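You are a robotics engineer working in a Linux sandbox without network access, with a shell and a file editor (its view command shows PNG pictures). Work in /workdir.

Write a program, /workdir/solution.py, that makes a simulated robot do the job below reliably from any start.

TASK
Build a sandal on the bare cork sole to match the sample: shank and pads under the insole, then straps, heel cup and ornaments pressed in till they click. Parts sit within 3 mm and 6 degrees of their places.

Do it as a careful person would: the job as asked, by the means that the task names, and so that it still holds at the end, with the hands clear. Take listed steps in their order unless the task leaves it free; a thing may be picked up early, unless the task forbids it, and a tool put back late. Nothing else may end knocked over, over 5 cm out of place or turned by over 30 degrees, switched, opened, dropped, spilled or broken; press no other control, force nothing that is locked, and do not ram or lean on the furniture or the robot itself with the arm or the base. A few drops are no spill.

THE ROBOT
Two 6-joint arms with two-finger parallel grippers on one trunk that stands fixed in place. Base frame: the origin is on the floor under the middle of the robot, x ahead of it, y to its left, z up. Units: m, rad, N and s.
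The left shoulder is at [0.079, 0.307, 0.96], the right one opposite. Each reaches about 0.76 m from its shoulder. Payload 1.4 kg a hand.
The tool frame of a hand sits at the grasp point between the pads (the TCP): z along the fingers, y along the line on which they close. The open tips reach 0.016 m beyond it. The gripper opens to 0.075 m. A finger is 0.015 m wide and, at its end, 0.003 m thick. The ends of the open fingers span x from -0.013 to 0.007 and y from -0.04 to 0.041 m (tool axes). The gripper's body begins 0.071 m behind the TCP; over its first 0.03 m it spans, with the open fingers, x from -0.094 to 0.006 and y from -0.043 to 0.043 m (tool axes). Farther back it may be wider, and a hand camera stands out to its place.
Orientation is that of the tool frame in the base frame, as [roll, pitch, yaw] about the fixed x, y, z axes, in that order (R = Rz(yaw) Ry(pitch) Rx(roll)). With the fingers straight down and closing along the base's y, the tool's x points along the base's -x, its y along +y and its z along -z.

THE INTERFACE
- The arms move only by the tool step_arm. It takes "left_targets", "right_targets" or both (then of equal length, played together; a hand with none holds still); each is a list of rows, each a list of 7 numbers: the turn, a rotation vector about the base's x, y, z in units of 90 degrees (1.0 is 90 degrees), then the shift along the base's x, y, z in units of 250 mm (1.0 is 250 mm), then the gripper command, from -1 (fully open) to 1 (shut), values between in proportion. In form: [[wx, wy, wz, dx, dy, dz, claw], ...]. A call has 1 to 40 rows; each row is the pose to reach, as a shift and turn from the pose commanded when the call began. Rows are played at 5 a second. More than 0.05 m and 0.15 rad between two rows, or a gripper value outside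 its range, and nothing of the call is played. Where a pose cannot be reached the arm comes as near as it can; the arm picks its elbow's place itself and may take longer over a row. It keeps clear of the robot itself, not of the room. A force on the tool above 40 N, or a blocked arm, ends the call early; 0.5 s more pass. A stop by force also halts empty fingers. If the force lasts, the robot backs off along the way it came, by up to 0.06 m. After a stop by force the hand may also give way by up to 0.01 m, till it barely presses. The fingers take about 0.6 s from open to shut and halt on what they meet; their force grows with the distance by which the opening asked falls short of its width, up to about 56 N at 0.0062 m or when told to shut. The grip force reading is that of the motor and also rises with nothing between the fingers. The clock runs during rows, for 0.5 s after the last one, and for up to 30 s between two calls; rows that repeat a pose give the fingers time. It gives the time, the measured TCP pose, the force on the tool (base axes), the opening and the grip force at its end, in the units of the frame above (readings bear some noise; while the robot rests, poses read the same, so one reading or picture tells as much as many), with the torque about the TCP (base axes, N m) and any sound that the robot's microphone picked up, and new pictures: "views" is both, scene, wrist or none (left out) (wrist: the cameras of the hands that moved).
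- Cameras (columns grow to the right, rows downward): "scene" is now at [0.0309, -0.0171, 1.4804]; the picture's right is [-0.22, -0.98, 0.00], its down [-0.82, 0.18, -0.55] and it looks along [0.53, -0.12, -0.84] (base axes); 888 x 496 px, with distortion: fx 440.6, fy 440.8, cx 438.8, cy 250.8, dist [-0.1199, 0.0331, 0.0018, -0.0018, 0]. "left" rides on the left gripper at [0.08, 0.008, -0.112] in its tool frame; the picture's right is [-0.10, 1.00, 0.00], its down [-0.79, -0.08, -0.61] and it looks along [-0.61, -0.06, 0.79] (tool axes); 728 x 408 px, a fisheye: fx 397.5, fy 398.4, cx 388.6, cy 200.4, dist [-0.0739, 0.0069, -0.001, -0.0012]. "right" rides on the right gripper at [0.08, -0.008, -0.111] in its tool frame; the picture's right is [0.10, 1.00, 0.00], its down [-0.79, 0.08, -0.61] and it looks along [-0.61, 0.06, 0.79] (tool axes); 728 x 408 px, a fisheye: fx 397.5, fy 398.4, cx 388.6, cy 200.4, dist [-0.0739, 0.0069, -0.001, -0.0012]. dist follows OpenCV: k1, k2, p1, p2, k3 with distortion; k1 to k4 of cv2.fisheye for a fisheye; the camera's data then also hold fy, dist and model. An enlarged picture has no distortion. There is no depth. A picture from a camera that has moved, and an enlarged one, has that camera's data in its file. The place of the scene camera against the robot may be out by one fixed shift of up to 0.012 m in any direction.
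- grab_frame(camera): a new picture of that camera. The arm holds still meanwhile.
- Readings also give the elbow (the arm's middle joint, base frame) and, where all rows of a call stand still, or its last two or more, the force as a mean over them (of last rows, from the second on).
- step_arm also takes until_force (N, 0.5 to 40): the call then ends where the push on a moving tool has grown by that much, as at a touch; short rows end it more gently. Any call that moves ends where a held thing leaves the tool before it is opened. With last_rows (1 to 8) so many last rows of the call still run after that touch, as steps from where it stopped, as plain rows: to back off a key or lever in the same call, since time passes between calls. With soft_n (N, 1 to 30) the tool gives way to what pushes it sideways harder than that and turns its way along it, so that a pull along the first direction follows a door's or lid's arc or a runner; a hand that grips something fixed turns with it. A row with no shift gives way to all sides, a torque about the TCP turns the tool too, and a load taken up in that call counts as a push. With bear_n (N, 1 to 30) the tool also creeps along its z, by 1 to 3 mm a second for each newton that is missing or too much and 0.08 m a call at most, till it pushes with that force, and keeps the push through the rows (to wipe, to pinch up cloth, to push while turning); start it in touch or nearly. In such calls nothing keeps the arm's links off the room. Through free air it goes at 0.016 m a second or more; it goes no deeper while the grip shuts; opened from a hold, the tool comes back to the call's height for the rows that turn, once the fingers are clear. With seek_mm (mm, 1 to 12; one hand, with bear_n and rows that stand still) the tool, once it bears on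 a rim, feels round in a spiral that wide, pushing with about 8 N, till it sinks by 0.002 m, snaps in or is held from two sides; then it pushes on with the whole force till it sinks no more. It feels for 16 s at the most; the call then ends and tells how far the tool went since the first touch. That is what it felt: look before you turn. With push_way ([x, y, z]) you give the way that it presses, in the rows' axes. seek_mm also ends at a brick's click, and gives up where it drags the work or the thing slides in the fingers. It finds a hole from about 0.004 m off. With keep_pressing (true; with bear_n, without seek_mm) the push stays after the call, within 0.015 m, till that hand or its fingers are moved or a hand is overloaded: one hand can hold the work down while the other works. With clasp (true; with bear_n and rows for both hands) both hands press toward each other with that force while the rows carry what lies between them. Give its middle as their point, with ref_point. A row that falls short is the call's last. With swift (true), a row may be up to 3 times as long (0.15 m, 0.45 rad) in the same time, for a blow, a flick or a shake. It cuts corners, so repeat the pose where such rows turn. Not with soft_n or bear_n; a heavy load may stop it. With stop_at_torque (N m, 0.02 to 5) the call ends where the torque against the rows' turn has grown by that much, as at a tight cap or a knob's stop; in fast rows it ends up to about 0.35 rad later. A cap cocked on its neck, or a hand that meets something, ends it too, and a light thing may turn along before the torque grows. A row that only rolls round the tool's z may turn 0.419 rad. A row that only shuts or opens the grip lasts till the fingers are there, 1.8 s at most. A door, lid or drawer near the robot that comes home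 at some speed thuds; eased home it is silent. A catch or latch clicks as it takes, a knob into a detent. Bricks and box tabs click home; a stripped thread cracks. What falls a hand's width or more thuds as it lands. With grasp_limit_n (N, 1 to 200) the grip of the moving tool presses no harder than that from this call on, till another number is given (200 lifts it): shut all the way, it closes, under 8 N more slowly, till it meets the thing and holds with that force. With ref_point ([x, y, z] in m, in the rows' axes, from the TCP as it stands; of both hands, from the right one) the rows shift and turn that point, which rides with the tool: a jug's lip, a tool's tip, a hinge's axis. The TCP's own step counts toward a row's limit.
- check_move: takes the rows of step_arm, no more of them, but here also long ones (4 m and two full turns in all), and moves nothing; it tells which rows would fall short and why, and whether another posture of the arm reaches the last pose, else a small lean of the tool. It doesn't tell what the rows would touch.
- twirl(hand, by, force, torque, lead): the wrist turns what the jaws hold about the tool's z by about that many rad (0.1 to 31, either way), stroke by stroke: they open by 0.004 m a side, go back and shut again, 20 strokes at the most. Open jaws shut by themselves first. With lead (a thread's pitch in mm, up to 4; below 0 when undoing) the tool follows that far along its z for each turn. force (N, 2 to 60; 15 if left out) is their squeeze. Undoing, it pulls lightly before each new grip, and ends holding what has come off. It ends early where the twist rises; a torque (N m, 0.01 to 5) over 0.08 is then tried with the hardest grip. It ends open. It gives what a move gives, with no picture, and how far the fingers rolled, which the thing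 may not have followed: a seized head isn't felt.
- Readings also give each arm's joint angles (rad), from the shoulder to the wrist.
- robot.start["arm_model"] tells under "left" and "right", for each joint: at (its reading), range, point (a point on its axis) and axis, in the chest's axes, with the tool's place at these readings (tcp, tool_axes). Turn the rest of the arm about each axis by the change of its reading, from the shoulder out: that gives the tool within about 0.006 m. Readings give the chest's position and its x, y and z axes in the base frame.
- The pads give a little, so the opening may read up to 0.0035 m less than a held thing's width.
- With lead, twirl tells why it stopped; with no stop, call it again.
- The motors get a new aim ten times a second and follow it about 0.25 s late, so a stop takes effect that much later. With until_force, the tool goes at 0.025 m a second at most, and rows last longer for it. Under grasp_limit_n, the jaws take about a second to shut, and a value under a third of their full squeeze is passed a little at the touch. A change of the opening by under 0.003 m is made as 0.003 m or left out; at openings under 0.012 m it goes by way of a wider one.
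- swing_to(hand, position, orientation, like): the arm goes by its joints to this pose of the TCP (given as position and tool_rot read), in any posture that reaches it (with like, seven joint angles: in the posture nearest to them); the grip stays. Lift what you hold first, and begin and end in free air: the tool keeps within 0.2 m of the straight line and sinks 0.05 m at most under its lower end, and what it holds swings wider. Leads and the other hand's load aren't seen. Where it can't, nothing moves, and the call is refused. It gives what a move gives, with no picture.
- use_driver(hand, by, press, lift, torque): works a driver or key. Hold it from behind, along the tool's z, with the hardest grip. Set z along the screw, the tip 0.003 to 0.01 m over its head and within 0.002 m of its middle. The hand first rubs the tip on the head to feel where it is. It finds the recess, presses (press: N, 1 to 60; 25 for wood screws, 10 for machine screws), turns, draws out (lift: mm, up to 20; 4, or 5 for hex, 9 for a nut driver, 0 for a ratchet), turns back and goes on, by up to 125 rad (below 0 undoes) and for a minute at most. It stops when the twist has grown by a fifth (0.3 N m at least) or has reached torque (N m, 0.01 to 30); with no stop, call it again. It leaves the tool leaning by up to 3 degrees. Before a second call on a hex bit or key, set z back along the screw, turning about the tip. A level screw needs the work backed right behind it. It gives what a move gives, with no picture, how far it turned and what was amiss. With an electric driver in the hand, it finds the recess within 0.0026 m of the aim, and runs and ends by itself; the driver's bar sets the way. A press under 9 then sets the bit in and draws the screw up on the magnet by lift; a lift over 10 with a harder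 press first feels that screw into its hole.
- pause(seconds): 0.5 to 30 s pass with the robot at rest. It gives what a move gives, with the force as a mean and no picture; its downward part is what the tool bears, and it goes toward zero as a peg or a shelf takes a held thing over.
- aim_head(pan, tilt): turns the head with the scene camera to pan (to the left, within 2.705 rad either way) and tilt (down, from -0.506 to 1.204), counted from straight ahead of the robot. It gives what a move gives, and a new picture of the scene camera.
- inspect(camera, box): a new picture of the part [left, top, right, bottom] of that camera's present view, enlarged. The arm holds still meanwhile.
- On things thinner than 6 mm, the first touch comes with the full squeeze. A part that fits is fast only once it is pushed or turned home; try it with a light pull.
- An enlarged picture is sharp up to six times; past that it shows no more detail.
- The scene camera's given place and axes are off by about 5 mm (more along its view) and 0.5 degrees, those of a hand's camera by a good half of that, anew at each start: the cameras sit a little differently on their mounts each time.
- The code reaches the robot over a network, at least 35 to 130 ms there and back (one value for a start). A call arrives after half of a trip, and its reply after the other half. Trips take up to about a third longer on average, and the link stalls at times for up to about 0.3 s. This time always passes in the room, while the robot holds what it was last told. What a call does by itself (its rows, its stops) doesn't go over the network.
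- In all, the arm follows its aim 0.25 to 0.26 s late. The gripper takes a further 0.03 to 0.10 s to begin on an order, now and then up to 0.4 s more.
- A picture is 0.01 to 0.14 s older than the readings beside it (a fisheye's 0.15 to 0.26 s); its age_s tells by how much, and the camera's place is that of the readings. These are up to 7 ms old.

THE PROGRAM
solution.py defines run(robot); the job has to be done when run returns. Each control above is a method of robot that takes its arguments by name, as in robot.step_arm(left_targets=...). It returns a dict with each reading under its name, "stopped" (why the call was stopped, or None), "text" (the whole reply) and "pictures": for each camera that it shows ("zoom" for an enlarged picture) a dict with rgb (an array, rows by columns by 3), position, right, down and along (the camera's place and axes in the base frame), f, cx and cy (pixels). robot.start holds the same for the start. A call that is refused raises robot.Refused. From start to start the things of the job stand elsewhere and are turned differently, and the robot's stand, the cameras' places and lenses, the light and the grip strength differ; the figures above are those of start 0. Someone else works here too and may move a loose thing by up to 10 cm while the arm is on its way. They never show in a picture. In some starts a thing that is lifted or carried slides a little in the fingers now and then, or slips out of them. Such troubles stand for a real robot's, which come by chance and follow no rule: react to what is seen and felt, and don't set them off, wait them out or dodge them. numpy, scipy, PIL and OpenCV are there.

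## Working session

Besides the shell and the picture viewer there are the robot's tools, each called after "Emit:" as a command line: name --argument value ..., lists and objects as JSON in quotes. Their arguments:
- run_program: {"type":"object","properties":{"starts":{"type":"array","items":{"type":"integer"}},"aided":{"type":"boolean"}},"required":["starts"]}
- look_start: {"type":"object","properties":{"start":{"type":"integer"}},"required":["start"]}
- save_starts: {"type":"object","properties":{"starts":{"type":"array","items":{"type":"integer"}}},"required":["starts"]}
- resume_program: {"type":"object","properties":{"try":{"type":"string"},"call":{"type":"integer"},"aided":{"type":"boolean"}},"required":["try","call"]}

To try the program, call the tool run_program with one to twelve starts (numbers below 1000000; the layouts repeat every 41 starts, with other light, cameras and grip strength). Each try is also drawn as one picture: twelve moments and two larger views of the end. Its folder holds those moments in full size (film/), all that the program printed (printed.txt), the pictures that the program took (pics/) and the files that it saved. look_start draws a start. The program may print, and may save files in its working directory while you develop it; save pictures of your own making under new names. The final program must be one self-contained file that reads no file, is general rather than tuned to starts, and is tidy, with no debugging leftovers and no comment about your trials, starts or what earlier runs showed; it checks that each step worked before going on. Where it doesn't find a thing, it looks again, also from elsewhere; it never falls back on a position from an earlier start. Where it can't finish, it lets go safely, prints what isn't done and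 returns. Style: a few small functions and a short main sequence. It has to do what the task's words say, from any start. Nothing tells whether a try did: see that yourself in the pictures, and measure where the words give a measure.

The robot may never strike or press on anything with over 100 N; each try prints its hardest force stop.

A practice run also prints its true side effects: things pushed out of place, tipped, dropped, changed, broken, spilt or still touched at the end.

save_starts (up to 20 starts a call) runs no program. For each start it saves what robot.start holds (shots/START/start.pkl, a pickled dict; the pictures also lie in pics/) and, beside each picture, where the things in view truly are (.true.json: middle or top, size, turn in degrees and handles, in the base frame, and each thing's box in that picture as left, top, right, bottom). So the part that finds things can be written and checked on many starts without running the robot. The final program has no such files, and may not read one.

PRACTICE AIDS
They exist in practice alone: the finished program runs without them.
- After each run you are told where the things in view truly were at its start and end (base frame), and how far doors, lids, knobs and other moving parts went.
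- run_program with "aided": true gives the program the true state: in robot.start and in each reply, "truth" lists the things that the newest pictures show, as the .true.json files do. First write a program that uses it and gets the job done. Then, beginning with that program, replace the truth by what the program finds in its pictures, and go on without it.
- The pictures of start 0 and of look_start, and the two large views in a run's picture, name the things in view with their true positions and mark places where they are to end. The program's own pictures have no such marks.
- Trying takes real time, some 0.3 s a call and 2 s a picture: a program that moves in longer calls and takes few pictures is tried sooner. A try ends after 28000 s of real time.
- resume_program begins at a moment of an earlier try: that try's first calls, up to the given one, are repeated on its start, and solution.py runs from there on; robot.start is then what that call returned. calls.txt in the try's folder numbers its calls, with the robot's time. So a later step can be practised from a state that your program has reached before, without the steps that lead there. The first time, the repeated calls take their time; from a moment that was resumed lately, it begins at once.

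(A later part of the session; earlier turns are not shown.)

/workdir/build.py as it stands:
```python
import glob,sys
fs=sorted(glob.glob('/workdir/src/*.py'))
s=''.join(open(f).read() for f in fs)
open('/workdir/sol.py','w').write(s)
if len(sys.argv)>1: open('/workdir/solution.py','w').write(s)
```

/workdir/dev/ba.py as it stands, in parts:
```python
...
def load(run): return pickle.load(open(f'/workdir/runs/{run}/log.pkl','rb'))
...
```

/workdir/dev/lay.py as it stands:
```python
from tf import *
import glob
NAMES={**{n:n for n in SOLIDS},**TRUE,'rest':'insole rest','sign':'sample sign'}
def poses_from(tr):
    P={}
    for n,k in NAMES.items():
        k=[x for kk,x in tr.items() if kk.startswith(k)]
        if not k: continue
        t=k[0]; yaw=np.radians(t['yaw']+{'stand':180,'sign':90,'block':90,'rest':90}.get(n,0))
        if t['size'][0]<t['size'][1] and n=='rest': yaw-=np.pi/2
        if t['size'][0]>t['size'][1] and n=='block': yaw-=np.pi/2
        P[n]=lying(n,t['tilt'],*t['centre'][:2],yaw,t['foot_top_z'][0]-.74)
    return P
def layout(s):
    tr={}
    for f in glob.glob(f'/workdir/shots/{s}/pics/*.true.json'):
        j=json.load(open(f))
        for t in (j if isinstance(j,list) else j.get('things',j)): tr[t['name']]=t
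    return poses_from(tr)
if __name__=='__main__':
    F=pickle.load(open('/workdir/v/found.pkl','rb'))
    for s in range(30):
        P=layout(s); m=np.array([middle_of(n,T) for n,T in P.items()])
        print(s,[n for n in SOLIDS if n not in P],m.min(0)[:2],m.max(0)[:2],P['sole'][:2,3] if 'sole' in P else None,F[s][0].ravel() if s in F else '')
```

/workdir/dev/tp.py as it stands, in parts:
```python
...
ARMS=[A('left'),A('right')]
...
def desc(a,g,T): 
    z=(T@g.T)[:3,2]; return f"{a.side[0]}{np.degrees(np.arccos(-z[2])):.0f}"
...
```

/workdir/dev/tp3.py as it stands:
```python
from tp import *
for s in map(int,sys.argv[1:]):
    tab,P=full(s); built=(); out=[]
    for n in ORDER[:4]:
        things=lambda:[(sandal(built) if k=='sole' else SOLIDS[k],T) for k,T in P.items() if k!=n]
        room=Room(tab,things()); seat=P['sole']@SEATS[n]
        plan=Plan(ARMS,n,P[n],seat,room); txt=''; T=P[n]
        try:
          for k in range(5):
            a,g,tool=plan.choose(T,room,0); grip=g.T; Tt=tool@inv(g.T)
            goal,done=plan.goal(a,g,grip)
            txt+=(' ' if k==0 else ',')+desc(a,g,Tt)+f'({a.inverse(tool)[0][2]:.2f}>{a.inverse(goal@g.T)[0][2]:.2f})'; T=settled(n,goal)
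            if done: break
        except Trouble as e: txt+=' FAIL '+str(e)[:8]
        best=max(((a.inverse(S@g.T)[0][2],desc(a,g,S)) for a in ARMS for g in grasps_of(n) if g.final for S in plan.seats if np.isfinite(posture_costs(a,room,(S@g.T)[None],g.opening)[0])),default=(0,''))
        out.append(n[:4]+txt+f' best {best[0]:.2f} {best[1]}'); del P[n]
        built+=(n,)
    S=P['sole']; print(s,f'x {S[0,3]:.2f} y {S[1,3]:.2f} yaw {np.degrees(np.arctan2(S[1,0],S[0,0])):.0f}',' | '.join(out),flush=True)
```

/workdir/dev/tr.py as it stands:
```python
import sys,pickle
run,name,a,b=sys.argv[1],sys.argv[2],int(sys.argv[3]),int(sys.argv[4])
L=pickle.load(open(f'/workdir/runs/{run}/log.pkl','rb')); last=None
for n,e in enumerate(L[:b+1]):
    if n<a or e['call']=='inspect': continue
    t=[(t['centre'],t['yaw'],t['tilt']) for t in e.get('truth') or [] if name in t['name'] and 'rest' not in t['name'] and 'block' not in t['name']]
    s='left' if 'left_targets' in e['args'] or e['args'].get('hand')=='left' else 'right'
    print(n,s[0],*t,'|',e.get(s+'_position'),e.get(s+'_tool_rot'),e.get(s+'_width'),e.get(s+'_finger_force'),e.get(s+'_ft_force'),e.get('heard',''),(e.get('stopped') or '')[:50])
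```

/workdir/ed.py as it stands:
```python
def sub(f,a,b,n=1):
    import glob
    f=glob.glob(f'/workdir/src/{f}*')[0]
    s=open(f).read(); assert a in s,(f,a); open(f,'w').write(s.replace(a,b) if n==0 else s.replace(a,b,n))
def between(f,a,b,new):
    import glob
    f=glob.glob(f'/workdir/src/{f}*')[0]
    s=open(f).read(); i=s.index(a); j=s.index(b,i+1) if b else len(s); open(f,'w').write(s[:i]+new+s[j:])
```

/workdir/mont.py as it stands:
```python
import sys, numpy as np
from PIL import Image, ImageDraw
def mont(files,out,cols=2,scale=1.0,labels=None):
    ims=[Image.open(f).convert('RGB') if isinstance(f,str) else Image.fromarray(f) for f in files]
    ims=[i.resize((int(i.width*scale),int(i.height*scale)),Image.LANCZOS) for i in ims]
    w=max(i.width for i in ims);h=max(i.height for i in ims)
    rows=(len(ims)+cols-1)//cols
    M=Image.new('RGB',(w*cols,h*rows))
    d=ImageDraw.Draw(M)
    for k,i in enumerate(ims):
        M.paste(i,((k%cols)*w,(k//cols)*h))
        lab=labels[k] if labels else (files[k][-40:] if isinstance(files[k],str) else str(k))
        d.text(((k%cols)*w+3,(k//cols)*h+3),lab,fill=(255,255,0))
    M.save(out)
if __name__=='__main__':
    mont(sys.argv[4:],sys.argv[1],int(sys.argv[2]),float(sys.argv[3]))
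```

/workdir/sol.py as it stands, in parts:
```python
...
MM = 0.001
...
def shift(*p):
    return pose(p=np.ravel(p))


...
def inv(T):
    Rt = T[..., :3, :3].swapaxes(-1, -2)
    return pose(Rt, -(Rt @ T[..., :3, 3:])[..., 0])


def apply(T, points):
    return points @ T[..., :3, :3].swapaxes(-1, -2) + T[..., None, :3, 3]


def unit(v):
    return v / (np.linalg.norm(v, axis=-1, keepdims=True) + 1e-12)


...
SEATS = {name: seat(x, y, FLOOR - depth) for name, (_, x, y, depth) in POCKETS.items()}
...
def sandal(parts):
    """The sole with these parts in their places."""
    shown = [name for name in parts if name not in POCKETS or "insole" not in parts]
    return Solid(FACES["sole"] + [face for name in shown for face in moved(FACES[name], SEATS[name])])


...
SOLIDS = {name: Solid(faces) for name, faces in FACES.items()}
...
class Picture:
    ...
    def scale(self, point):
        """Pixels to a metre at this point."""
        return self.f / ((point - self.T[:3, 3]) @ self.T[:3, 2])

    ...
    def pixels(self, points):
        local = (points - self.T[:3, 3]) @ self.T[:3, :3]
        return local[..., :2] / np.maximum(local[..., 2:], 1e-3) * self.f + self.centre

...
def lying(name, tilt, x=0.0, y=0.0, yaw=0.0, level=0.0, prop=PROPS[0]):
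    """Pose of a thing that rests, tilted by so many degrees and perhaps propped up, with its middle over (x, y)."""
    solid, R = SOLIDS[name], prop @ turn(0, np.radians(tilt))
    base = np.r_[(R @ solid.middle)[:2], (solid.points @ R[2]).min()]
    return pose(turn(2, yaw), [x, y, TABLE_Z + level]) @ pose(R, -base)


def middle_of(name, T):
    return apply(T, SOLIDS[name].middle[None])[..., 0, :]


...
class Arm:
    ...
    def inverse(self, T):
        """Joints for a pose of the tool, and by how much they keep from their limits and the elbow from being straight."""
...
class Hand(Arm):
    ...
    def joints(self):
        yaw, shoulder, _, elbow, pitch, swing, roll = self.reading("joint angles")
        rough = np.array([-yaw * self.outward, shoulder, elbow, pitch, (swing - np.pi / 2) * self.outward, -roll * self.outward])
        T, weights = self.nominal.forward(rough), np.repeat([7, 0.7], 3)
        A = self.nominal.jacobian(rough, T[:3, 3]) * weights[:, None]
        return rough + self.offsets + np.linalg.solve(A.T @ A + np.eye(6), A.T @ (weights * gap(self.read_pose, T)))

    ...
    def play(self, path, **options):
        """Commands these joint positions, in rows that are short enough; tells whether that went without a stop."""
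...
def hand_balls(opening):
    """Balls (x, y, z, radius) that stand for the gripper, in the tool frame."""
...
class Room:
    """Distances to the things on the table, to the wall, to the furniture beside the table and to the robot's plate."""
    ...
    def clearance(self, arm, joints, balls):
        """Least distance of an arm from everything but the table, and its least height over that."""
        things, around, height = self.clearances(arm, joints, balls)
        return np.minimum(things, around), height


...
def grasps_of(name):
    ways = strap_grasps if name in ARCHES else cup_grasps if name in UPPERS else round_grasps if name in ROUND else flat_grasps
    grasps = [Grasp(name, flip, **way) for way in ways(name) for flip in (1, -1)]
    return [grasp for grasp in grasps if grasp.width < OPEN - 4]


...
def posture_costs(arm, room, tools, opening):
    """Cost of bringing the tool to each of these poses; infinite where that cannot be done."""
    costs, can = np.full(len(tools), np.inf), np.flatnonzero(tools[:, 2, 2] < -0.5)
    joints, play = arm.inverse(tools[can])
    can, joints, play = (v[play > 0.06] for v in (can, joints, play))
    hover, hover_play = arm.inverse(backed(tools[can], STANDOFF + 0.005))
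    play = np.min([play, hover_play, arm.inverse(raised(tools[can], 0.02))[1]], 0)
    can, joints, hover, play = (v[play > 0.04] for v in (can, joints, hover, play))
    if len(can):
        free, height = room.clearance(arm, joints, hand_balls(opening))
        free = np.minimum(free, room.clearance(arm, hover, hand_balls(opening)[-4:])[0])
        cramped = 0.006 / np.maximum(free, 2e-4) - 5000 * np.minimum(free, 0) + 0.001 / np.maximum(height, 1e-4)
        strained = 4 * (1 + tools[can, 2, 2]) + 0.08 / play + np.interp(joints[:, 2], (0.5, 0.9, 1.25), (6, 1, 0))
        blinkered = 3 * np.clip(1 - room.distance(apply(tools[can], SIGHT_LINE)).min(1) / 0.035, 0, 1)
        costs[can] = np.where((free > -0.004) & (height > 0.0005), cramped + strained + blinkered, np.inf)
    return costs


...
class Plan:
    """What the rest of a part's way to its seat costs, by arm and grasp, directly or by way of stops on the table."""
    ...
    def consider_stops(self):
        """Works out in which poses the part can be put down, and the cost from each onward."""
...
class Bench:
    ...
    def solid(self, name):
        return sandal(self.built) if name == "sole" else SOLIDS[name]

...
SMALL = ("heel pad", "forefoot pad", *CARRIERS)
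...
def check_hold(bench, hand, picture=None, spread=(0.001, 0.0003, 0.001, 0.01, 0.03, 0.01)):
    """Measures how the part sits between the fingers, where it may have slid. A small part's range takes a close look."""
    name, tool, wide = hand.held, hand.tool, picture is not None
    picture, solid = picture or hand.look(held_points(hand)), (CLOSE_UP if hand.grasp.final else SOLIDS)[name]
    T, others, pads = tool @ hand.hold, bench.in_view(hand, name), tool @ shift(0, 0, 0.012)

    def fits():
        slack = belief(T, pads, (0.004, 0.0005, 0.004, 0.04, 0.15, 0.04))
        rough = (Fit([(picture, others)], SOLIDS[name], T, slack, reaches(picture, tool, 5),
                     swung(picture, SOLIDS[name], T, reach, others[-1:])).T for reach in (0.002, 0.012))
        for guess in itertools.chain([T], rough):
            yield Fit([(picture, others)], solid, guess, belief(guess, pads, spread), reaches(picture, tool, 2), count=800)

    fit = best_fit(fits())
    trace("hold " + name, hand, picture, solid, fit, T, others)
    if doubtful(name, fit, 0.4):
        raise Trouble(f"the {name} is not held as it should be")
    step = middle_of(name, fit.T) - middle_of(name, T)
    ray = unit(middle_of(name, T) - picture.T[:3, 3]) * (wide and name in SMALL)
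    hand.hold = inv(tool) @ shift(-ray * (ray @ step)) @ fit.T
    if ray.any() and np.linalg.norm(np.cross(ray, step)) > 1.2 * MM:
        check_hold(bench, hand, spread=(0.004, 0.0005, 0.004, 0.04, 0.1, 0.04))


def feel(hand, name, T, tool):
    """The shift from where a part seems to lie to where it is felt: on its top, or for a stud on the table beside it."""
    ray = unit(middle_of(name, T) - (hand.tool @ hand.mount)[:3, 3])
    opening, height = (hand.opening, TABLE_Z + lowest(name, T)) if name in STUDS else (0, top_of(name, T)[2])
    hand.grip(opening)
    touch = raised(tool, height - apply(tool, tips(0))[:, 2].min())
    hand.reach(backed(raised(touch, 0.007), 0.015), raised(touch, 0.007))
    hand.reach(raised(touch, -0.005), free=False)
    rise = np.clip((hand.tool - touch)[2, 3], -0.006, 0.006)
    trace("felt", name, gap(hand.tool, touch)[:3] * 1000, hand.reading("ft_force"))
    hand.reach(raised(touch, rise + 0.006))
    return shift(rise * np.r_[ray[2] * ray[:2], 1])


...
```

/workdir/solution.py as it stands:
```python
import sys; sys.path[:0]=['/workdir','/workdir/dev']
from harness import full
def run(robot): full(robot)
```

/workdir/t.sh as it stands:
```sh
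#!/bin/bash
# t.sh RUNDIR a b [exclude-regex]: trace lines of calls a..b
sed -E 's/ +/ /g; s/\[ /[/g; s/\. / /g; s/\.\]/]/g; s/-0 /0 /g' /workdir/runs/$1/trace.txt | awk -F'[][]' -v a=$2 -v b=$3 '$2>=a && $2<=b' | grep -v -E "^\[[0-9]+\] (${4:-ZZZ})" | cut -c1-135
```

```bash
cd /workdir && python3 - <<'E'
from ed import *
between('80','''    step = middle_of(name, fit.T) - middle_of(name, T)''','''def feel''','''    step, ray = middle_of(name, fit.T) - middle_of(name, T), unit(middle_of(name, T) - picture.T[:3, 3])
    slid = np.ptp(picture.pixels(apply(np.array([fit.T, T]), solid.points)), axis=0).max() / picture.scale(T[:3, 3])
    steady = wide and name in ("shank", *SMALL) and slid < 0.9 * MM
    hand.hold = inv(tool) @ (shift(step - ray * (ray @ step)) @ T if steady else fit.T)
    if wide and name in SMALL and not steady:
        check_hold(bench, hand, spread=(0.004, 0.0005, 0.004, 0.04, 0.1, 0.04))


''')
sub('60','np.interp(joints[:, 2], (0.5, 0.9, 1.25), (6, 1, 0))','np.interp(joints[:, 2], (0.5, 0.8, 1.1, 1.4), (9, 3, 0.8, 0))')
E
python3 build.py; (cd dev; python3 tp3.py 0 11 13 20 22 27); ./t.sh 059_start20 326 600 'aim|at grasp|landed|sample|sign|stand|buckle|toe|wide|instep|small|large|heel cup' | head -70
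```

```text
0 x 0.57 y -0.14 yaw -180 shan l30(1.07>1.27),r40(1.31>0.85) best 0.93 r50 | heel l45(1.04>1.23) best 1.78 r55 | fore l40(2.04>1.14),r20(2.04>1.17) best 2.07 r57 | inso r40(1.01>0.80) best 0.87 r57
11 x 0.47 y -0.09 yaw -180 shan l40(0.82>1.22) best 1.74 r57 | heel l20(2.01>1.24) best 2.10 r55 | fore l30(1.26>2.21),r10(1.68>1.45) best 2.40 r57 | inso l30(2.27>0.99) best 1.70 r57
13 x 0.45 y 0.01 yaw -180 shan l20(2.01>1.35) best 1.82 l57 | heel l15(1.27>1.56) best 2.42 l55 | fore l20(2.08>1.07) best 2.18 r57 | inso l10(2.36>1.15) best 1.85 l57
20 x 0.54 y 0.01 yaw 174 shan l30(1.50>0.82) best 1.26 r57 | heel l35(1.12>1.55) best 1.98 l55 | fore l40(2.51>1.18) best 1.80 r57 | inso l30(1.89>0.89) best 1.22 r57
22 x 0.48 y -0.04 yaw -179 shan l30(1.61>1.18) best 1.65 r57 | heel l30(1.12>1.69) best 2.21 l55 | fore l40(1.71>1.11) best 2.26 r57 | inso l20(2.21>0.93) best 1.65 l57
27 x 0.51 y 0.22 yaw 93 shan l32(1.04>1.56),l20(1.39>1.47) best 2.26 l57 | heel l25(1.36>1.06) best 1.87 l55 | fore l30(1.12>2.09) best 2.55 l57 | inso l10(1.51>1.13) best 2.25 l57
[326] sole l q 0.82 n 860 [0.3 0.9 0.1 0.1 0 0.1]
[326] home 0.6113505747126435
[326] part forefoot pad l q 0.90 n 345 [-3.7 0.6 2.2 0.1 1 -0.2]
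[326] unseated 0.5712571159657635
[326] BUILT forefoot pad TRUE [0 0.8 -0.6] yaw 0.0 tilt 0
[326] CHECKPOINT forefoot pad t 640.4 wall 636
[329] insole l q 0.98 n 465 [2.3 6.1 0.7 0.9 -0.3 -0.8]
[331] insole l q 0.97 n 472 [0.7 -1.5 -1.1 -0.1 -0.4 -0.3]
[334] felt insole [0.7 -0.4 -1.4] [0.1, 0.5, 1.7]
[339] gripped insole 62.9 64.07130789779622 17.7
[341] TROUBLE it slipped out of the fingers
[350] scan [38.8 31.3 74 ] {'insole': array([384., 316., 752])}
[352] insole l q 0.90 n 485 [-2.4 -1.7 3.1 1.7 -5.1 -0.1]
[354] insole l q 0.87 n 479 [0.9 -1.6 -0.6 0.3 -0.2 -0.3]
[357] felt insole [1 -1 -1] [0.9, 0.8, 1.0]
[361] gripped insole 62.9 64.07130789779622 16.6
[363] hold insole l q 0.83 n 715 [0 0.1 0.5 -0.8 1.1 0.6]
[365] hold insole l q 0.87 n 709 [0.6 -2.4 -1.2 0.7 -2.5 4 ]
[365] sole l q 0.81 n 195 [-2 1.2 -3 0.1 -0.1 -0.4]
[367] hold insole l q 0.91 n 708 [0 -0.1 -0.1 0.2 0 0 ]
[367] sole l q 0.83 n 269 [-3.6 0.7 -4.1 0 0.3 0 ]
[369] hold insole l q 0.87 n 708 [0 0 0.1 -0.2 -0.1 0 ]
[369] sole l q 0.96 n 178 [4.2 -1.7 4.8 -0.1 -0.2 0 ]
[371] hold insole l q 0.91 n 713 [0 0 -0.3 0.2 0 0 ]
[371] sole l q 0.79 n 250 [-1.1 -0.6 0 -0.2 -0.3 -0.1]
[373] hold insole l q 0.90 n 712 [0 0 0.2 -0.1 0 0 ]
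[373] sole l q 0.87 n 200 [4.3 -0.9 4.7 -0.1 -0.6 0.1]
[375] hold insole l q 0.90 n 712 [0 0 -0.3 0.1 0 0 ]
[375] sole l q 0.80 n 243 [-6.6 1.7 -4.9 0 0 -0.1]
[377] hold insole l q 0.85 n 710 [0 -0.1 0.3 0.4 0 0 ]
[377] sole l q 0.96 n 185 [4.4 -1.4 1.9 0.2 0.5 0 ]
[379] hold insole l q 0.83 n 710 [0 0.1 -0.4 0.2 0 0 ]
[379] sole l q 0.56 n 237 [-2.7 2 -4.1 0.3 -0.7 0.1]
[381] hold insole l q 0.88 n 710 [0 -0.1 0.5 -0.1 0.3 0 ]
[381] sole l q 0.86 n 204 [1.7 -0.7 2.4 -0.2 0.8 0 ]
[383] hold insole l q 0.91 n 708 [0 0.1 0 0 0 0 ]
[383] sole l q 0.81 n 283 [-0.7 -0.6 -0.6 -0.2 0.7 -0.1]
[385] hold insole l q 0.90 n 708 [0 0 -0.1 0 0.1 0 ]
[385] sole l q 0.89 n 275 [0.4 -0.2 0.5 0.1 -0.2 0 ]
[387] sole l q 0.78 n 292 [-0.2 -0.1 -0.1 -0.2 0.1 0 ]
[387] down [1.1 -0.3 -0.7 -0.1 -0.1 0.2] TRUE [1 -1 3] yaw 0.0 tilt 1
[390] hold insole l q 0.86 n 707 [0.1 0 0.1 0.3 -0.1 0 ]
[390] sole l q 0.75 n 197 [0.2 0 0.4 0.3 -0.3 0 ]
[392] hold insole l q 0.89 n 708 [-0.1 -0.1 -0.1 -0.2 -0.2 0 ]
[392] sole l q 0.79 n 242 [1 1.3 -0.6 -0.2 0.4 0.1]
[394] sole l q 0.86 n 291 [-1.3 -0.6 -0.1 -0.2 0.3 -0.1]
[394] down [0.9 -0.8 0.5 -0.1 -0.5 0.1] TRUE [0 -2 4] yaw 0.0 tilt 1
[397] hold insole l q 0.86 n 707 [0.2 0.4 0.3 0.5 0.1 0 ]
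[397] sole l q 0.77 n 220 [0.8 -0.2 0.7 0.3 -0.6 0.2]
[399] hold insole l q 0.86 n 707 [-0.1 -0.4 -0.3 -0.3 0.1 0 ]
[399] sole l q 0.74 n 186 [-0.2 0.2 -0.9 -0.2 -0.1 0 ]
[401] hold insole l q 0.90 n 708 [-0.1 -0.1 0.1 -0.2 0 0 ]
[401] sole l q 0.76 n 291 [0.7 0 1.7 -0.2 0.1 -0.1]
[403] hold insole l q 0.89 n 707 [0 0 -0.1 0.1 0 0 ]
[403] sole l q 0.75 n 256 [-0.9 -0.4 -1.5 0.2 -0.3 0 ]
[405] sole l q 0.90 n 273 [-0.9 -0.1 0.1 0.1 0.4 0 ]
[405] down [1.1 -0.1 0.9 -0.4 0.3 0 ] TRUE [1 -1 5] yaw 0.0 tilt 1
[408] hold insole l q 0.91 n 708 [0 0 -0.1 0 0 0 ]
[408] sole l q 0.87 n 245 [1.4 -0.3 1.5 0 0 0 ]
[410] hold insole l q 0.91 n 707 [0 0.1 0 -0.1 -0.2 0 ]
[410] sole l q 0.85 n 266 [-1.3 0.5 -1.6 -0.2 0.7 -0.1]
[412] TROUBLE the arm is held up
[422] scan [37.1 32.1 74 ] {}
[425] scan [41.7 33.4 74 ] {'insole': array([414., 275., 755])}
[427] insole l q 0.97 n 477 [0.6 0.1 0.5 -2.1 7.2 -0.6]
[429] insole l q 0.94 n 469 [0.2 1.5 -0.6 0.7 1.3 0.1]
[433] insole r q 0.42 n 492 [9.3 5.8 6.8 0 -0.9 1.8]
[433] TROUBLE the insole is not where it was
[437] scan [41.5 27.6 74 ] {'insole': array([418., 278., 752])}
[441] insole r q 0.59 n 492 [8.1 8.1 9.4 2.7 1.7 -0.5]
```

```bash
cd /workdir && ./t.sh 059_start20 412 700 'aim|at grasp|landed|sample|sign|stand|buckle|toe|wide|instep|small|large|heel cup|END' | head -40;  python3 dev/tr.py 059_start20 insole 410 424 | cut -c1-170; ls runs/059_start20/ | grep -E "f04[2-9]._insole" | tr '\n' ' '; python3 mont.py v/m.png 3 0.45 runs/059_start20/f0427_insole.jpg runs/059_start20/f0429_insole.jpg runs/059_start20/f0433_insole.jpg runs/059_start20/f0441_insole.jpg
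```

```text
[412] TROUBLE the arm is held up
[422] scan [37.1 32.1 74 ] {}
[425] scan [41.7 33.4 74 ] {'insole': array([414., 275., 755])}
[427] insole l q 0.97 n 477 [0.6 0.1 0.5 -2.1 7.2 -0.6]
[429] insole l q 0.94 n 469 [0.2 1.5 -0.6 0.7 1.3 0.1]
[433] insole r q 0.42 n 492 [9.3 5.8 6.8 0 -0.9 1.8]
[433] TROUBLE the insole is not where it was
[437] scan [41.5 27.6 74 ] {'insole': array([418., 278., 752])}
[441] insole r q 0.59 n 492 [8.1 8.1 9.4 2.7 1.7 -0.5]
[441] TROUBLE no hand can get at the insole
[445] scan [42.6 28.5 74 ] {'insole': array([418., 277., 752])}
[449] insole r q 0.84 n 491 [3 0.6 10.3 3.1 2 -0.4]
[451] insole r q 0.43 n 492 [-1 5.6 3.3 -0.3 0.6 -0.5]
[451] TROUBLE the insole is not where it was
[455] scan [42.1 27.8 74 ] {'insole': array([418., 277., 752])}
[457] insole l q 0.95 n 479 [-2.5 -2 3.3 1 0.4 -0.5]
[462] gripped insole 0.0 64.07130789779622 0.3
[464] hold insole l q 0.00 n 617 [0 0.1 0 0.1 -0.2 -0.2]
[464] TROUBLE the insole is not held as it should be
[470] scan [41.4 27.8 74 ] {'insole': array([441., 255., 746])}
[470] TROUBLE no hand can get at the insole
[472] scan [44.1 25.5 74 ] {'insole': array([442., 256., 746])}
[472] TROUBLE no hand can get at the insole
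[474] scan [44.2 25.6 74 ] {'insole': array([441., 256., 746])}
[474] TROUBLE no hand can get at the insole
[476] scan [44.1 25.5 74 ] {'insole': array([442., 256., 746])}
[476] TROUBLE no hand can get at the insole
[477] WALL 968 MB 662
411 l ([0.542, 0.01, 0.783], 174.0, 0) | [0.5483, 0.0315, 0.7945] [3.094, -0.55, -1.726] 0.0624 16.6 [1.0, 0.6, -0.9]  
412 l ([0.541, 0.01, 0.781], 174.0, 0) | [0.5483, 0.0323, 0.7927] [3.093, -0.546, -1.724] 0.0624 16.8 [-0.3, 0.3, -0.2]  
413 l ([0.541, 0.01, 0.781], 174.0, 0) | [0.5483, 0.0323, 0.7927] [3.093, -0.548, -1.724] 0.0624 16.8 [0.1, -0.8, -0.4]  
414 l ([0.544, 0.009, 0.799], 174.0, 0) | [0.5528, 0.0307, 0.8181] [3.126, -0.552, -1.742] 0.0624 17.1 [-0.8, 1.6, 0.9]  
415 l ([0.414, 0.282, 0.755], 148.0, 9) | [0.3618, 0.3469, 0.8801] [-3.107, -0.375, -1.386] 0.0476 0.0 [2.0, 1.1, -0.7]  stopped in row 15 (left hand): the held thing lef
416 l ([0.414, 0.282, 0.755], 148.0, 9) | [0.3609, 0.3463, 0.8798] [-3.112, -0.377, -1.386] 0.0359 0.1 [-0.9, 0.3, -0.1]  
417 l ([0.414, 0.282, 0.755], 148.0, 9) | [0.3596, 0.3455, 0.8796] [-3.122, -0.38, -1.381] 0.0177 0.0 [-0.2, -0.4, 0.0]  
418 l ([0.414, 0.282, 0.755], 148.0, 9) | [0.3599, 0.345, 0.8791] [-3.124, -0.38, -1.382] 0.0741 0.0 [-0.6, -0.4, 0.1]  
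419 l ([0.414, 0.282, 0.755], 148.0, 9) | [0.3601, 0.3464, 0.9051] [-3.125, -0.382, -1.379] 0.0741 0.1 [0.5, 0.7, -0.3]  
420 l ([0.414, 0.282, 0.755], 148.0, 9) | [0.2999, 0.3455, 0.8692] [3.08, -0.061, 2.506] 0.0741 0.0 [-0.3, -0.2, -0.3]  
421 l ([0.414, 0.282, 0.755], 148.0, 9) | [0.3455, 0.3249, 0.8845] [-3.1, -0.364, 1.073] 0.0741 0.1 [1.0, 0.3, 0.9]  
423 l ([0.414, 0.282, 0.755], 148.0, 9) | [0.3319, 0.3183, 0.8602] [-3.044, -0.054, -2.829] 0.0741 0.1 [-0.8, -0.5, 0.2]  
424 l ([0.414, 0.282, 0.755], 148.0, 9) | [0.4323, 0.3637, 0.8838] [3.0, -0.447, -0.972] 0.0741 0.0 [1.9, 0.9, 0.1]  
f0427_insole.jpg f0429_insole.jpg f0433_insole.jpg f0441_insole.jpg f0449_insole.jpg f0451_insole.jpg f0457_insole.jpg 
```

View /workdir/v/m.png

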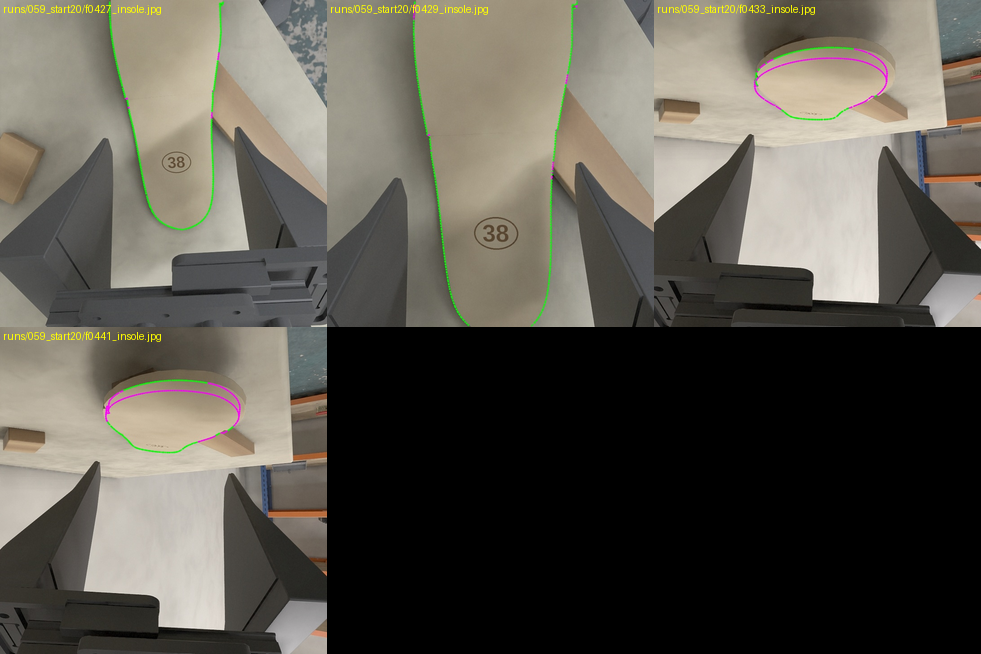

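```bash
cd /workdir/dev && cat > why.py <<'E'
import sys,pickle; sys.path[:0]=['/workdir']
from sol import *
from tp import ARMS,desc
np.set_printoptions(precision=2,suppress=True,linewidth=200)
st=pickle.load(open('/workdir/runs/059_start20/state326.pkl','rb')); P=st['poses']; L=pickle.load(open('/workdir/runs/059_start20/log.pkl','rb'))
tr={}
for e in L:
    for t in e.get('truth') or []: tr[t['name']]=t
for k,t in tr.items():
    if 'insole' in k: print(k,t['centre'],t['yaw'],t['tilt'])
t=[t for k,t in tr.items() if k.startswith('insole') and 'rest' not in k][0]
name='insole'; T=lying(name,0,*t['centre'][:2],np.radians(t['yaw']))
print(middle_of('rest',P['rest']), np.degrees(np.arctan2(P['rest'][1,0],P['rest'][0,0])), SOLIDS['rest'].high, SOLIDS['rest'].low)
room=Room(st['table'],[(sandal(st['built']) if k=='sole' else SOLIDS[k],shift(0,0,-.002*(k in('rest','block','stand')))@X) for k,X in P.items() if k!=name])
plan=Plan(ARMS,name,T,P['sole']@SEATS[name],room); plan.consider_stops(); print(len(plan.stops))
for i,g in enumerate(grasps_of(name)):
    for j,a in enumerate(ARMS):
        tool=(T@g.T)[None]; q,play=a.inverse(tool)
        if play[0]>.04: print(i,a.side,desc(a,g,T),g.cost,g.opening,posture_costs(a,room,tool,g.opening),np.array(room.clearance(a,q,hand_balls(g.opening))).T*1e3,plan.ahead[j,i])
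E
python3 why.py; ls ../runs/059_start20/film | tail -3
```

```text
leather insole [0.439, 0.264, 0.751] 161.0 8
insole rest [0.386, 0.322, 0.747] -85.0 0
09_765s.png
10_856s.png
11_961s.pngTraceback (most recent call last):
  File "/workdir/dev/why.py", line 11, in <module>
    t=[t for k,t in tr.items() if k.startswith('insole') and 'rest' not in k][0]
      ~~~~~~~~~~~~~~~~~~~~~~~~~~~~~~~~~~~~~~~~~~~~~~~~~~~~~~~~~~~~~~~~~~~~~~~^^^
IndexError: list index out of range
```

```bash
cd /workdir/dev && sed -i "s/k.startswith('insole') and 'rest' not in k/k=='leather insole'/; s/T=lying(name,0,\*t\['centre'\]\[:2\]/T=lying(name,0,.441,.255/" why.py && python3 why.py; python3 ../dev/tr.py 059_start20 'insole rest' 326 327 | cut -c1-100; python3 - <<'E'
import pickle,cv2,numpy as np
L=pickle.load(open('/workdir/runs/059_start20/log.pkl','rb'))
ims=[cv2.resize(cv2.imdecode(L[n]['pictures']['zoom']['jpg'],1),(500,500)) for n in (350,470)]
cv2.imwrite('/workdir/v/m.png',np.hstack(ims))
last=None
for n,e in enumerate(L):
    for t in e.get('truth') or []:
        if t['name']=='insole rest' and (t['centre'],t['yaw'])!=last: last=(t['centre'],t['yaw']); print(n,last)
E
```

```text
leather insole [0.439, 0.264, 0.751] 161.0 8
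insole rest [0.386, 0.322, 0.747] -85.0 0
[0.39 0.31 0.75] -175.22237213304084 [0.01 0.11 0.01] [-0.01 -0.11  0.  ]
122
0 left l57 0.0 75 [inf] [[ -2.2  -20.33]] inf
0 right r57 0.0 75 [inf] [[ -2.2  -20.33]] 105.0277916809656
1 left l50 0.0 75 [inf] [[-2.  -4.5]] inf
2 left l40 0.0 75 [inf] [[-1.8 -4.5]] inf
3 left l30 0.0 75 [inf] [[-1.6 -4.5]] inf
4 left l30 0.0 75 [inf] [[-2.4 -4.5]] inf
5 left l20 0.0 75 [inf] [[-1.6 -4.5]] inf
6 left l20 0.0 75 [inf] [[-2.  -4.5]] inf
7 left l10 0.0 74 [inf] [[-0.2 -4.5]] inf
8 left l10 0.0 75 [inf] [[-1.8 -4.5]] inf
9 left l0 0.0 74 [inf] [[-0.2 -4.5]] inf
10 left l0 0.0 75 [inf] [[-1.6 -4.5]] inf
11 left l10 0.0 74 [inf] [[ 0.31 -4.5 ]] inf
12 left l10 0.0 75 [inf] [[-0.  -4.5]] inf
13 left l20 0.0 74 [inf] [[ 0.51 -4.5 ]] inf
14 left l20 0.0 74 [inf] [[ 0.51 -4.5 ]] inf
15 left l30 0.0 74 [inf] [[ 0.91 -4.5 ]] 11.415078304183929
16 left l30 0.0 74 [inf] [[ 0.91 -4.5 ]] inf
17 left l40 0.0 74 [inf] [[ 0.91 -6.14]] 9.95627243731505
21 left l20 6.0 74 [13.8] [[0.51 0.6 ]] inf
22 left l20 6.0 74 [40.06] [[-1.6  0.6]] inf
23 left l15 5.0 74 [13.68] [[0.51 0.6 ]] inf
24 left l15 5.0 74 [31.97] [[-0.   0.6]] inf
25 left l10 4.0 74 [13.6] [[0.51 0.6 ]] inf
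26 left l10 4.0 74 [31.9] [[-0.   0.6]] inf
27 left l5 3.0 74 [13.55] [[0.51 0.6 ]] inf
28 left l5 3.0 74 [13.64] [[0.51 0.6 ]] inf
29 left l0 2.0 74 [13.54] [[0.51 0.6 ]] inf
30 left l0 2.0 74 [13.65] [[0.51 0.6 ]] inf
31 left l5 3.0 74 [13.56] [[0.51 0.6 ]] inf
32 left l5 3.0 74 [10.38] [[0.71 0.6 ]] inf
33 left l10 4.0 74 [8.44] [[0.91 0.6 ]] inf
34 left l10 4.0 74 [10.47] [[0.71 0.6 ]] inf
35 left l15 5.0 74 [8.53] [[0.91 0.6 ]] inf
36 left l15 5.0 74 [10.62] [[0.71 0.6 ]] inf
37 left l20 6.0 74 [8.65] [[0.91 0.6 ]] inf
38 left l20 6.0 74 [9.] [[0.91 0.6 ]] inf
39 left l23 3 75 [inf] [[ -2.6  -20.59]] inf
40 left l12 3 74 [inf] [[ -2.4  -18.06]] inf
41 left l12 3 75 [inf] [[ -2.4  -18.42]] inf
42 left l23 3 74 [inf] [[ -2.4  -20.35]] inf
43 left l23 3 75 [inf] [[ -2.   -20.58]] inf
44 left l21 3 75 [inf] [[ -2.2  -13.79]] inf
45 left l6 3 75 [inf] [[ -2.   -11.39]] inf
46 left l6 3 75 [inf] [[ -2.  -11.4]] inf
47 left l21 3 75 [inf] [[ -0.09 -13.75]] inf
48 left l21 3 75 [inf] [[ -1.6  -13.78]] inf
49 left l21 3 75 [inf] [[ -0.2  -13.71]] inf
50 left l21 3 75 [inf] [[ -2.  -13.7]] inf
51 left l6 3 74 [inf] [[  0.31 -11.26]] inf
52 left l6 3 75 [inf] [[ -1.6  -11.33]] inf
53 left l21 3 74 [inf] [[  0.91 -13.62]] inf
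54 left l21 3 74 [inf] [[  0.51 -13.62]] inf
55 left l23 3 75 [inf] [[  0.31 -20.41]] inf
56 left l23 3 75 [inf] [[ -2.   -20.49]] inf
57 left l12 3 73 [inf] [[  0.91 -17.81]] inf
58 left l12 3 75 [inf] [[  0.51 -18.14]] inf
59 left l23 3 73 [inf] [[  0.91 -20.14]] inf
60 left l23 3 75 [inf] [[  0.71 -20.46]] inf
327 l | [0.4082, 0.3654, 0.8403] [-3.068, -0.506, -1.803] 0.0741 0.0 [0.9, 0.3, 0.1]  
0 ([0.387, 0.325, 0.747], -85.0)
458 ([0.386, 0.322, 0.747], -84.0)
461 ([0.386, 0.322, 0.747], -85.0)
```

View /workdir/v/m.png

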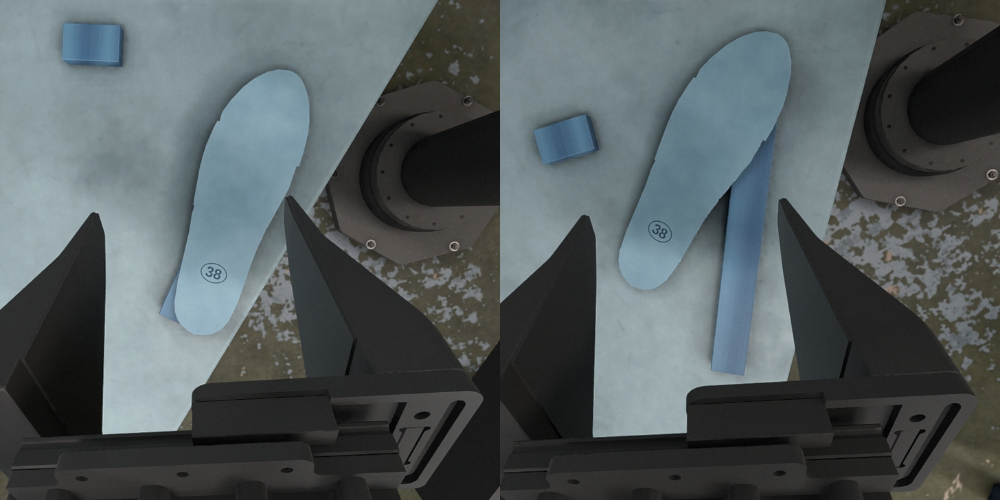

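```bash
cd /workdir && cat src/40_find.py; sed -n '/^def lying/,$p' src/20_models.py
```

```text
# ---------------------------------------------------------------- finding things on the table

TABLE_Z, TABLE_SIZE = 0.74, np.array([0.42, 1.2])
TILTS = {**dict.fromkeys(PADS, (0, 90)), **dict.fromkeys(ARCHES, (90, 0, 180)), "heel cup": (90, 0, -148),
         "small stud": (0, 43, 90, 140, 180), "large stud": (0, 32, 90, 180), "buckle": (0, 180)}
SUPPORTS = {"shank": ("block", 0.012), "insole": ("rest", 0.014), "buckle": ("stand", 0.018)}
STUDS = ("small stud", "large stud")
ROUND = ("heel pad", *STUDS)
SEARCH_ORDER = (("sole",), ("sample",), ("insole", "buckle", "shank", *PADS), ("stand",), ("sign",),
                ("heel cup", *ARCHES), ("large stud", "small stud"))
REVERSIBLE = ("shank", "forefoot pad", "buckle", *ARCHES)
PROPS = [np.eye(3), *turn(0, [-0.45, 0.45]), *turn(1, [-0.45, 0.45])]


def lying(name, tilt, x=0.0, y=0.0, yaw=0.0, level=0.0, prop=PROPS[0]):
    """Pose of a thing that rests, tilted by so many degrees and perhaps propped up, with its middle over (x, y)."""
    solid, R = SOLIDS[name], prop @ turn(0, np.radians(tilt))
    base = np.r_[(R @ solid.middle)[:2], (solid.points @ R[2]).min()]
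    return pose(turn(2, yaw), [x, y, TABLE_Z + level]) @ pose(R, -base)


def middle_of(name, T):
    return apply(T, SOLIDS[name].middle[None])[..., 0, :]


def top_of(name, T):
    """The middle of a part's upper face."""
    points = SOLIDS[name].skin[0]
    return (T @ shift(0, 0, points[np.hypot(*points.T[:2]) < 0.003, 2].max()))[:3, 3]


def lowest(name, T):
    """Height of a thing's lowest point over the table."""
    return apply(T, SOLIDS[name].points)[:, 2].min() - TABLE_Z


def tilt_of(T):
    return np.degrees(np.arccos(np.clip(T[2, 2], -1, 1)))


def settled(name, T):
    """The resting pose that is nearest to T."""
    x, y, _ = middle_of(name, T)
    tilt = -tilt_of(T) if name == "heel cup" and T[2, 1] < 0 else tilt_of(T)
    tilt = min(TILTS.get(name, (0,)), key=lambda t: abs(t - tilt))
    yaw = np.arctan2(T[0, 2], -T[1, 2]) if 0 < tilt < 180 else np.arctan2(T[1, 0], T[0, 0])
    return lying(name, tilt, x, y, yaw, min(levels_of(name), key=lambda level: abs(level - lowest(name, T))))


def afloat(name, T):
    """The pose T, raised if it seems to be sunk into the table."""
    return raised(T, max(0, -lowest(name, T)))


def perched(name, T):
    """Whether a part lies on or against another thing."""
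    rest = settled(name, T)
    heights = np.sort(apply(np.array([afloat(name, T), rest]), SOLIDS[name].points)[..., 2])
    return name in SEATS and (np.abs(heights[0] - heights[1]).max() > 0.007 or abs(tilt_of(T) - tilt_of(rest)) > 12)


def unseated(name, T, seat_pose):
    """The farthest that a point of the part lies from its place; a round part may be turned."""
    off = gap(T, seat_pose) * [1, 1, 1, 1, 1, name not in ROUND]
    return np.linalg.norm(off[:3] + np.cross(off[3:], SOLIDS[name].points @ T[:3, :3].T), axis=1).max()


def twins_of(name):
    """Turns that leave a part looking the same."""
    count = 24 if name in ROUND else 2 if name in REVERSIBLE else 1
    return pose(turn(2, np.arange(count) * 2 * np.pi / count))


def levels_of(name):
    return (SUPPORTS[name][1], 0.0) if name in SUPPORTS else (0.0,)


def yaws_of(name, tilt, step):
    if name == "sign" or name in ROUND and tilt % 180 == 0:
        return np.zeros(1)
    return np.arange(0, np.pi if name in REVERSIBLE and tilt % 180 == 0 else 2 * np.pi, np.radians(step))


def top_view(shots, size=0.0006):
    """One picture, looking straight down, from several that were taken from the same place."""
    first = Picture(shots[0])
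    eye, R = first.T[:3, 3], np.array([[0, -1, 0], [-1, 0, 0], [0, 0, -1.0]])
    f, centre = (eye[2] - TABLE_Z) / size, (np.array([0.9, 0.92]) - eye[1::-1]) / size
    rgb = np.zeros((int(0.82 / size), int(1.7 / size), 3), np.uint8)
    back = np.linalg.inv([[f, 0, centre[0] - 0.5], [0, f, centre[1] - 0.5], [0, 0, 1]])
    for p in map(Picture, shots):
        warp = np.array([[p.f, 0, p.centre[0]], [0, p.f, p.centre[1]], [0, 0, 1]]) @ p.T[:3, :3].T @ R @ back
        cv2.warpPerspective(p.rgb, warp, rgb.shape[1::-1], rgb, cv2.INTER_LINEAR | cv2.WARP_INVERSE_MAP,
                            cv2.BORDER_TRANSPARENT)
    return Picture({"rgb": rgb, "f": f, "cx": centre[0], "cy": centre[1]}, pose(R, eye))


def ground(picture, pixels, height=TABLE_Z):
    """Where the rays of these pixels come down to that height."""
    rays = np.concatenate([(pixels - picture.centre) / picture.f, np.ones(pixels.shape[:-1] + (1,))], -1)
    rays = rays @ picture.T[:3, :3].T
    return picture.T[:3, 3] + rays * (height - picture.T[2, 3]) / np.minimum(rays[..., 2:], -1e-3)


def find_table(view):
    """Near right and far left corner of the table's top."""
    step = 0.004
    grid = np.stack(np.meshgrid(np.arange(0.1, 0.92, step), np.arange(-0.9, 1.0, step), [TABLE_Z], indexing="ij"), -1)[:, :, 0]
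    tones = view.read(view.pixels(grid), 1.5)
    central = (np.abs(grid[..., 0] - 0.48) < 0.1) & (np.abs(grid[..., 1]) < 0.4)
    off = np.linalg.norm((tones - np.median(tones[central], axis=0)) * [0.2, 1, 1], axis=-1)
    deep, wide = np.rint(TABLE_SIZE / step).astype(int)
    weights = np.repeat([-4, 0, 1, 4], [8, 3, deep - 8, 8])[:, None] * np.ones(wide)
    sums = cv2.matchTemplate(np.exp(-(off / 0.06) ** 2).astype(np.float32), weights.astype(np.float32), cv2.TM_CCORR)
    row, column = np.unravel_index(sums.argmax(), sums.shape)
    light = np.median(tones[:, column:column + wide, 0], axis=1)
    near_far = np.clip(row + 11 + deep + np.arange(-4, 12), 0, len(light) - 1)
    shadow = near_far[(light - ndimage.median_filter(light, 7))[near_far].argmin()]
    corner = np.array([grid[shadow, 0, 0] - step - TABLE_SIZE[0], grid[0, column, 1]])
    return np.array([corner, corner + TABLE_SIZE])


class Finder:
    """Finds resting things in one picture by their colours, and checks them by their edges."""

    def __init__(self, picture, table, known=()):
        self.picture, self.others, self.close = picture, [], bool(known)
        self.shrink = max(1, round(0.0012 * picture.f / (picture.T[2, 3] - TABLE_Z)))
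        tones = picture.tones(0.8)[::self.shrink, ::self.shrink]
        spots = ground(picture, np.indices(tones.shape[1::-1]).T * self.shrink)[..., :2]
        self.on_table = ((spots > table[0]) & (spots < table[1])).all(-1)
        self.open = ((spots > table[0]) & (spots < table[1] + [0.07, 0.02])).all(-1)
        self.shown, self.level = np.full(self.open.shape, TABLE, np.uint8), np.zeros(self.open.shape)
        for solid, T in known:
            self.explain(solid, T)
        self.tones, self.unlike = tones - np.median(tones[self.on_table & self.open], axis=0), {}
        if self.close:
            near = {m: ndimage.binary_dilation(self.shown == m, iterations=3) for m in np.unique(self.shown)}
            expected = np.any([where & ((self.match(m) > 0.55) | (m == FINGER)) for m, where in near.items()], 0)
            self.open |= ndimage.binary_dilation(self.shown != TABLE, iterations=2) & ~expected

    def match(self, material):
        """How much each pixel is like this material: 1 if alike, 0 if no more so than the table."""
        if material not in self.unlike:
            weights = np.array([0.6 if material in (BLACK, CARD) else 0.25, 1, 1], np.float32)
            apart = np.linalg.norm(TONES[material] * weights) if material not in (TABLE, MIRROR) else np.float32(1e-6)
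            self.unlike[material] = np.linalg.norm((self.tones - TONES[material]) * weights, axis=-1) / apart
        return np.clip(1.3 * (1 - self.unlike[material]), 0, 1)

    def pattern(self, solid, T, cells=26):
        """Pixels of a grid over the solid and the material that each shows, and pixels all round it."""
        pixels = self.picture.pixels(apply(T, solid.points))
        pitch = np.ptp(pixels, axis=0).prod() ** 0.5 / cells
        grid = np.stack(np.meshgrid(*map(np.arange, pixels.min(0) - 3 * pitch, pixels.max(0) + 3 * pitch, [pitch] * 2)), -1)
        rays = (grid.reshape(-1, 2) - self.picture.centre) / self.picture.f
        face = solid.hit(inv(self.picture.T) @ T, rays)[1].reshape(grid.shape[:2])
        ring = ndimage.binary_dilation(face >= 0, iterations=3) & ~ndimage.binary_dilation(face >= 0)
        return grid[face >= 0] / self.shrink, solid.material[face[face >= 0]], grid[ring] / self.shrink

    def poses_at(self, name, peak):
        """Poses in which a thing may lie at this place in the picture."""
        level = self.level[tuple(slice(max(0, i - 6), i + 7) for i in peak)].max() * self.close
        tilts = TILTS.get(name, (0,))[:None if self.close else 1 + (name in UPPERS)]
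        for tilt, prop in itertools.product(tilts, PROPS if level and name in SEATS and name not in STUDS else PROPS[:1]):
            height = middle_of(name, lying(name, tilt, level=level or levels_of(name)[0], prop=prop))[2]
            x, y, _ = ground(self.picture, peak[::-1] * self.shrink, height)
            yield from (lying(name, tilt, x, y, yaw, level or levels_of(name)[0], prop) for yaw in yaws_of(name, tilt, 12))

    def guesses(self, name, solid):
        """Likely poses of a thing, by colour alone, each with its score."""
        centre = ground(self.picture, np.argwhere(self.on_table).mean(0)[::-1] * self.shrink)
        shares = np.bincount(self.pattern(solid, lying(name, 0, *centre[:2]))[1])
        radius = solid.radius * self.picture.f / (self.picture.T[2, 3] - TABLE_Z) / self.shrink
        maps = {m: cv2.GaussianBlur(self.match(m) * self.open, (0, 0), radius / 25) for m in np.unique(solid.material)}
        own = np.max([maps[m] for m in np.flatnonzero(shares > 0.15 * shares.sum())], axis=0)
        heat = cv2.GaussianBlur(own * self.on_table, (0, 0), radius / 2.5)
        peaks = np.argwhere((heat == ndimage.maximum_filter(heat, int(radius) + 1)) & (heat > 0.03))
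        steps = np.linspace(-0.6, 0.6, 17) * radius
        shifts = np.stack(np.meshgrid(steps, steps), -1).reshape(-1, 1, 2)
        for peak in sorted(peaks, key=lambda p: -heat[tuple(p)])[:3 if self.close else 5]:
            for T in self.poses_at(name, peak):
                inside, materials, ring = self.pattern(solid, T)
                score = sum(sample(maps[m], inside[materials == m] + shifts).sum(1) for m in np.unique(materials))
                score = (score - 0.7 * sample(own, ring + shifts).sum(1)) / len(inside)
                middle = middle_of(name, T)
                spot = ground(self.picture, (peak[::-1] + shifts[score.argmax(), 0]) * self.shrink, middle[2])
                yield score.max(), shift(spot - middle) @ T

    def check(self, name, solid, guess):
        height, lean = (0.01, 0.2) if perched(name, guess) else (0.002, 0.01)
        prior = belief(guess, shift(middle_of(name, guess)), [0.01, 0.01, height, lean, lean, 0.2])
        return Fit([(self.picture, self.others)], solid, guess, prior, (12, 8, 5, 3), count=250)

    def find(self, name, solid):
        """A score from 0 to 1 and the best pose for a thing."""
        guesses = sorted(self.guesses(name, solid), key=lambda guess: -guess[0])[:12 if self.close else 5]
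        fits = [(min(1, score / 0.5), self.check(name, solid, T)) for score, T in guesses]
        return max(((share * fit.quality * (fit.seen > 60), fit.T) for share, fit in fits), key=lambda f: f[0], default=(0, None))

    def search(self, solids, last):
        """Poses of those things that the picture shows: first those that are where they were, then the large and plain."""
        fits = {name: self.check(name, solid, last[name]) for name, solid in solids.items() if name in last}
        poses = {name: fit.T for name, fit in fits.items() if fit.quality > 0.65}
        for name, T in poses.items():
            self.explain(solids[name], T)
        for group in SEARCH_ORDER:
            found = {name: self.find(name, solids[name]) for name in group if name in solids and name not in poses}
            while found and max(score for score, _ in found.values()) > (0.58 if self.close else 0.4):
                name = max(found, key=lambda n: found[n][0])
                poses[name] = found.pop(name)[1]
                self.explain(solids[name], poses[name])
                for other, (_, T) in found.items():
                    if T is not None and np.linalg.norm(middle_of(other, T) - middle_of(name, poses[name])) < 0.05:
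                        found[other] = self.find(other, solids[other])
            for name in set(found) & set(last) - set(SEATS):
                self.explain(solids[name], last[name])
        return poses

    def explain(self, solid, T):
        """Leaves the pixels of a thing that was found out of further searches, and notes what they should show."""
        self.others.append((solid, T))
        points, materials = apply(T, solid.skin[0]), solid.skin[1]
        order = np.argsort(-points @ self.picture.T[:3, 2])
        order = order[self.picture.shows(points[order], self.shrink)]
        where = tuple(np.rint(self.picture.pixels(points[order]) / self.shrink).astype(int).T[::-1])
        self.shown[where], self.level[where] = materials[order], (points[order, 2] - TABLE_Z) * (materials[order] != FINGER)
        self.open &= cv2.dilate(self.shown, np.ones((4, 4), np.uint8)) == TABLE
```

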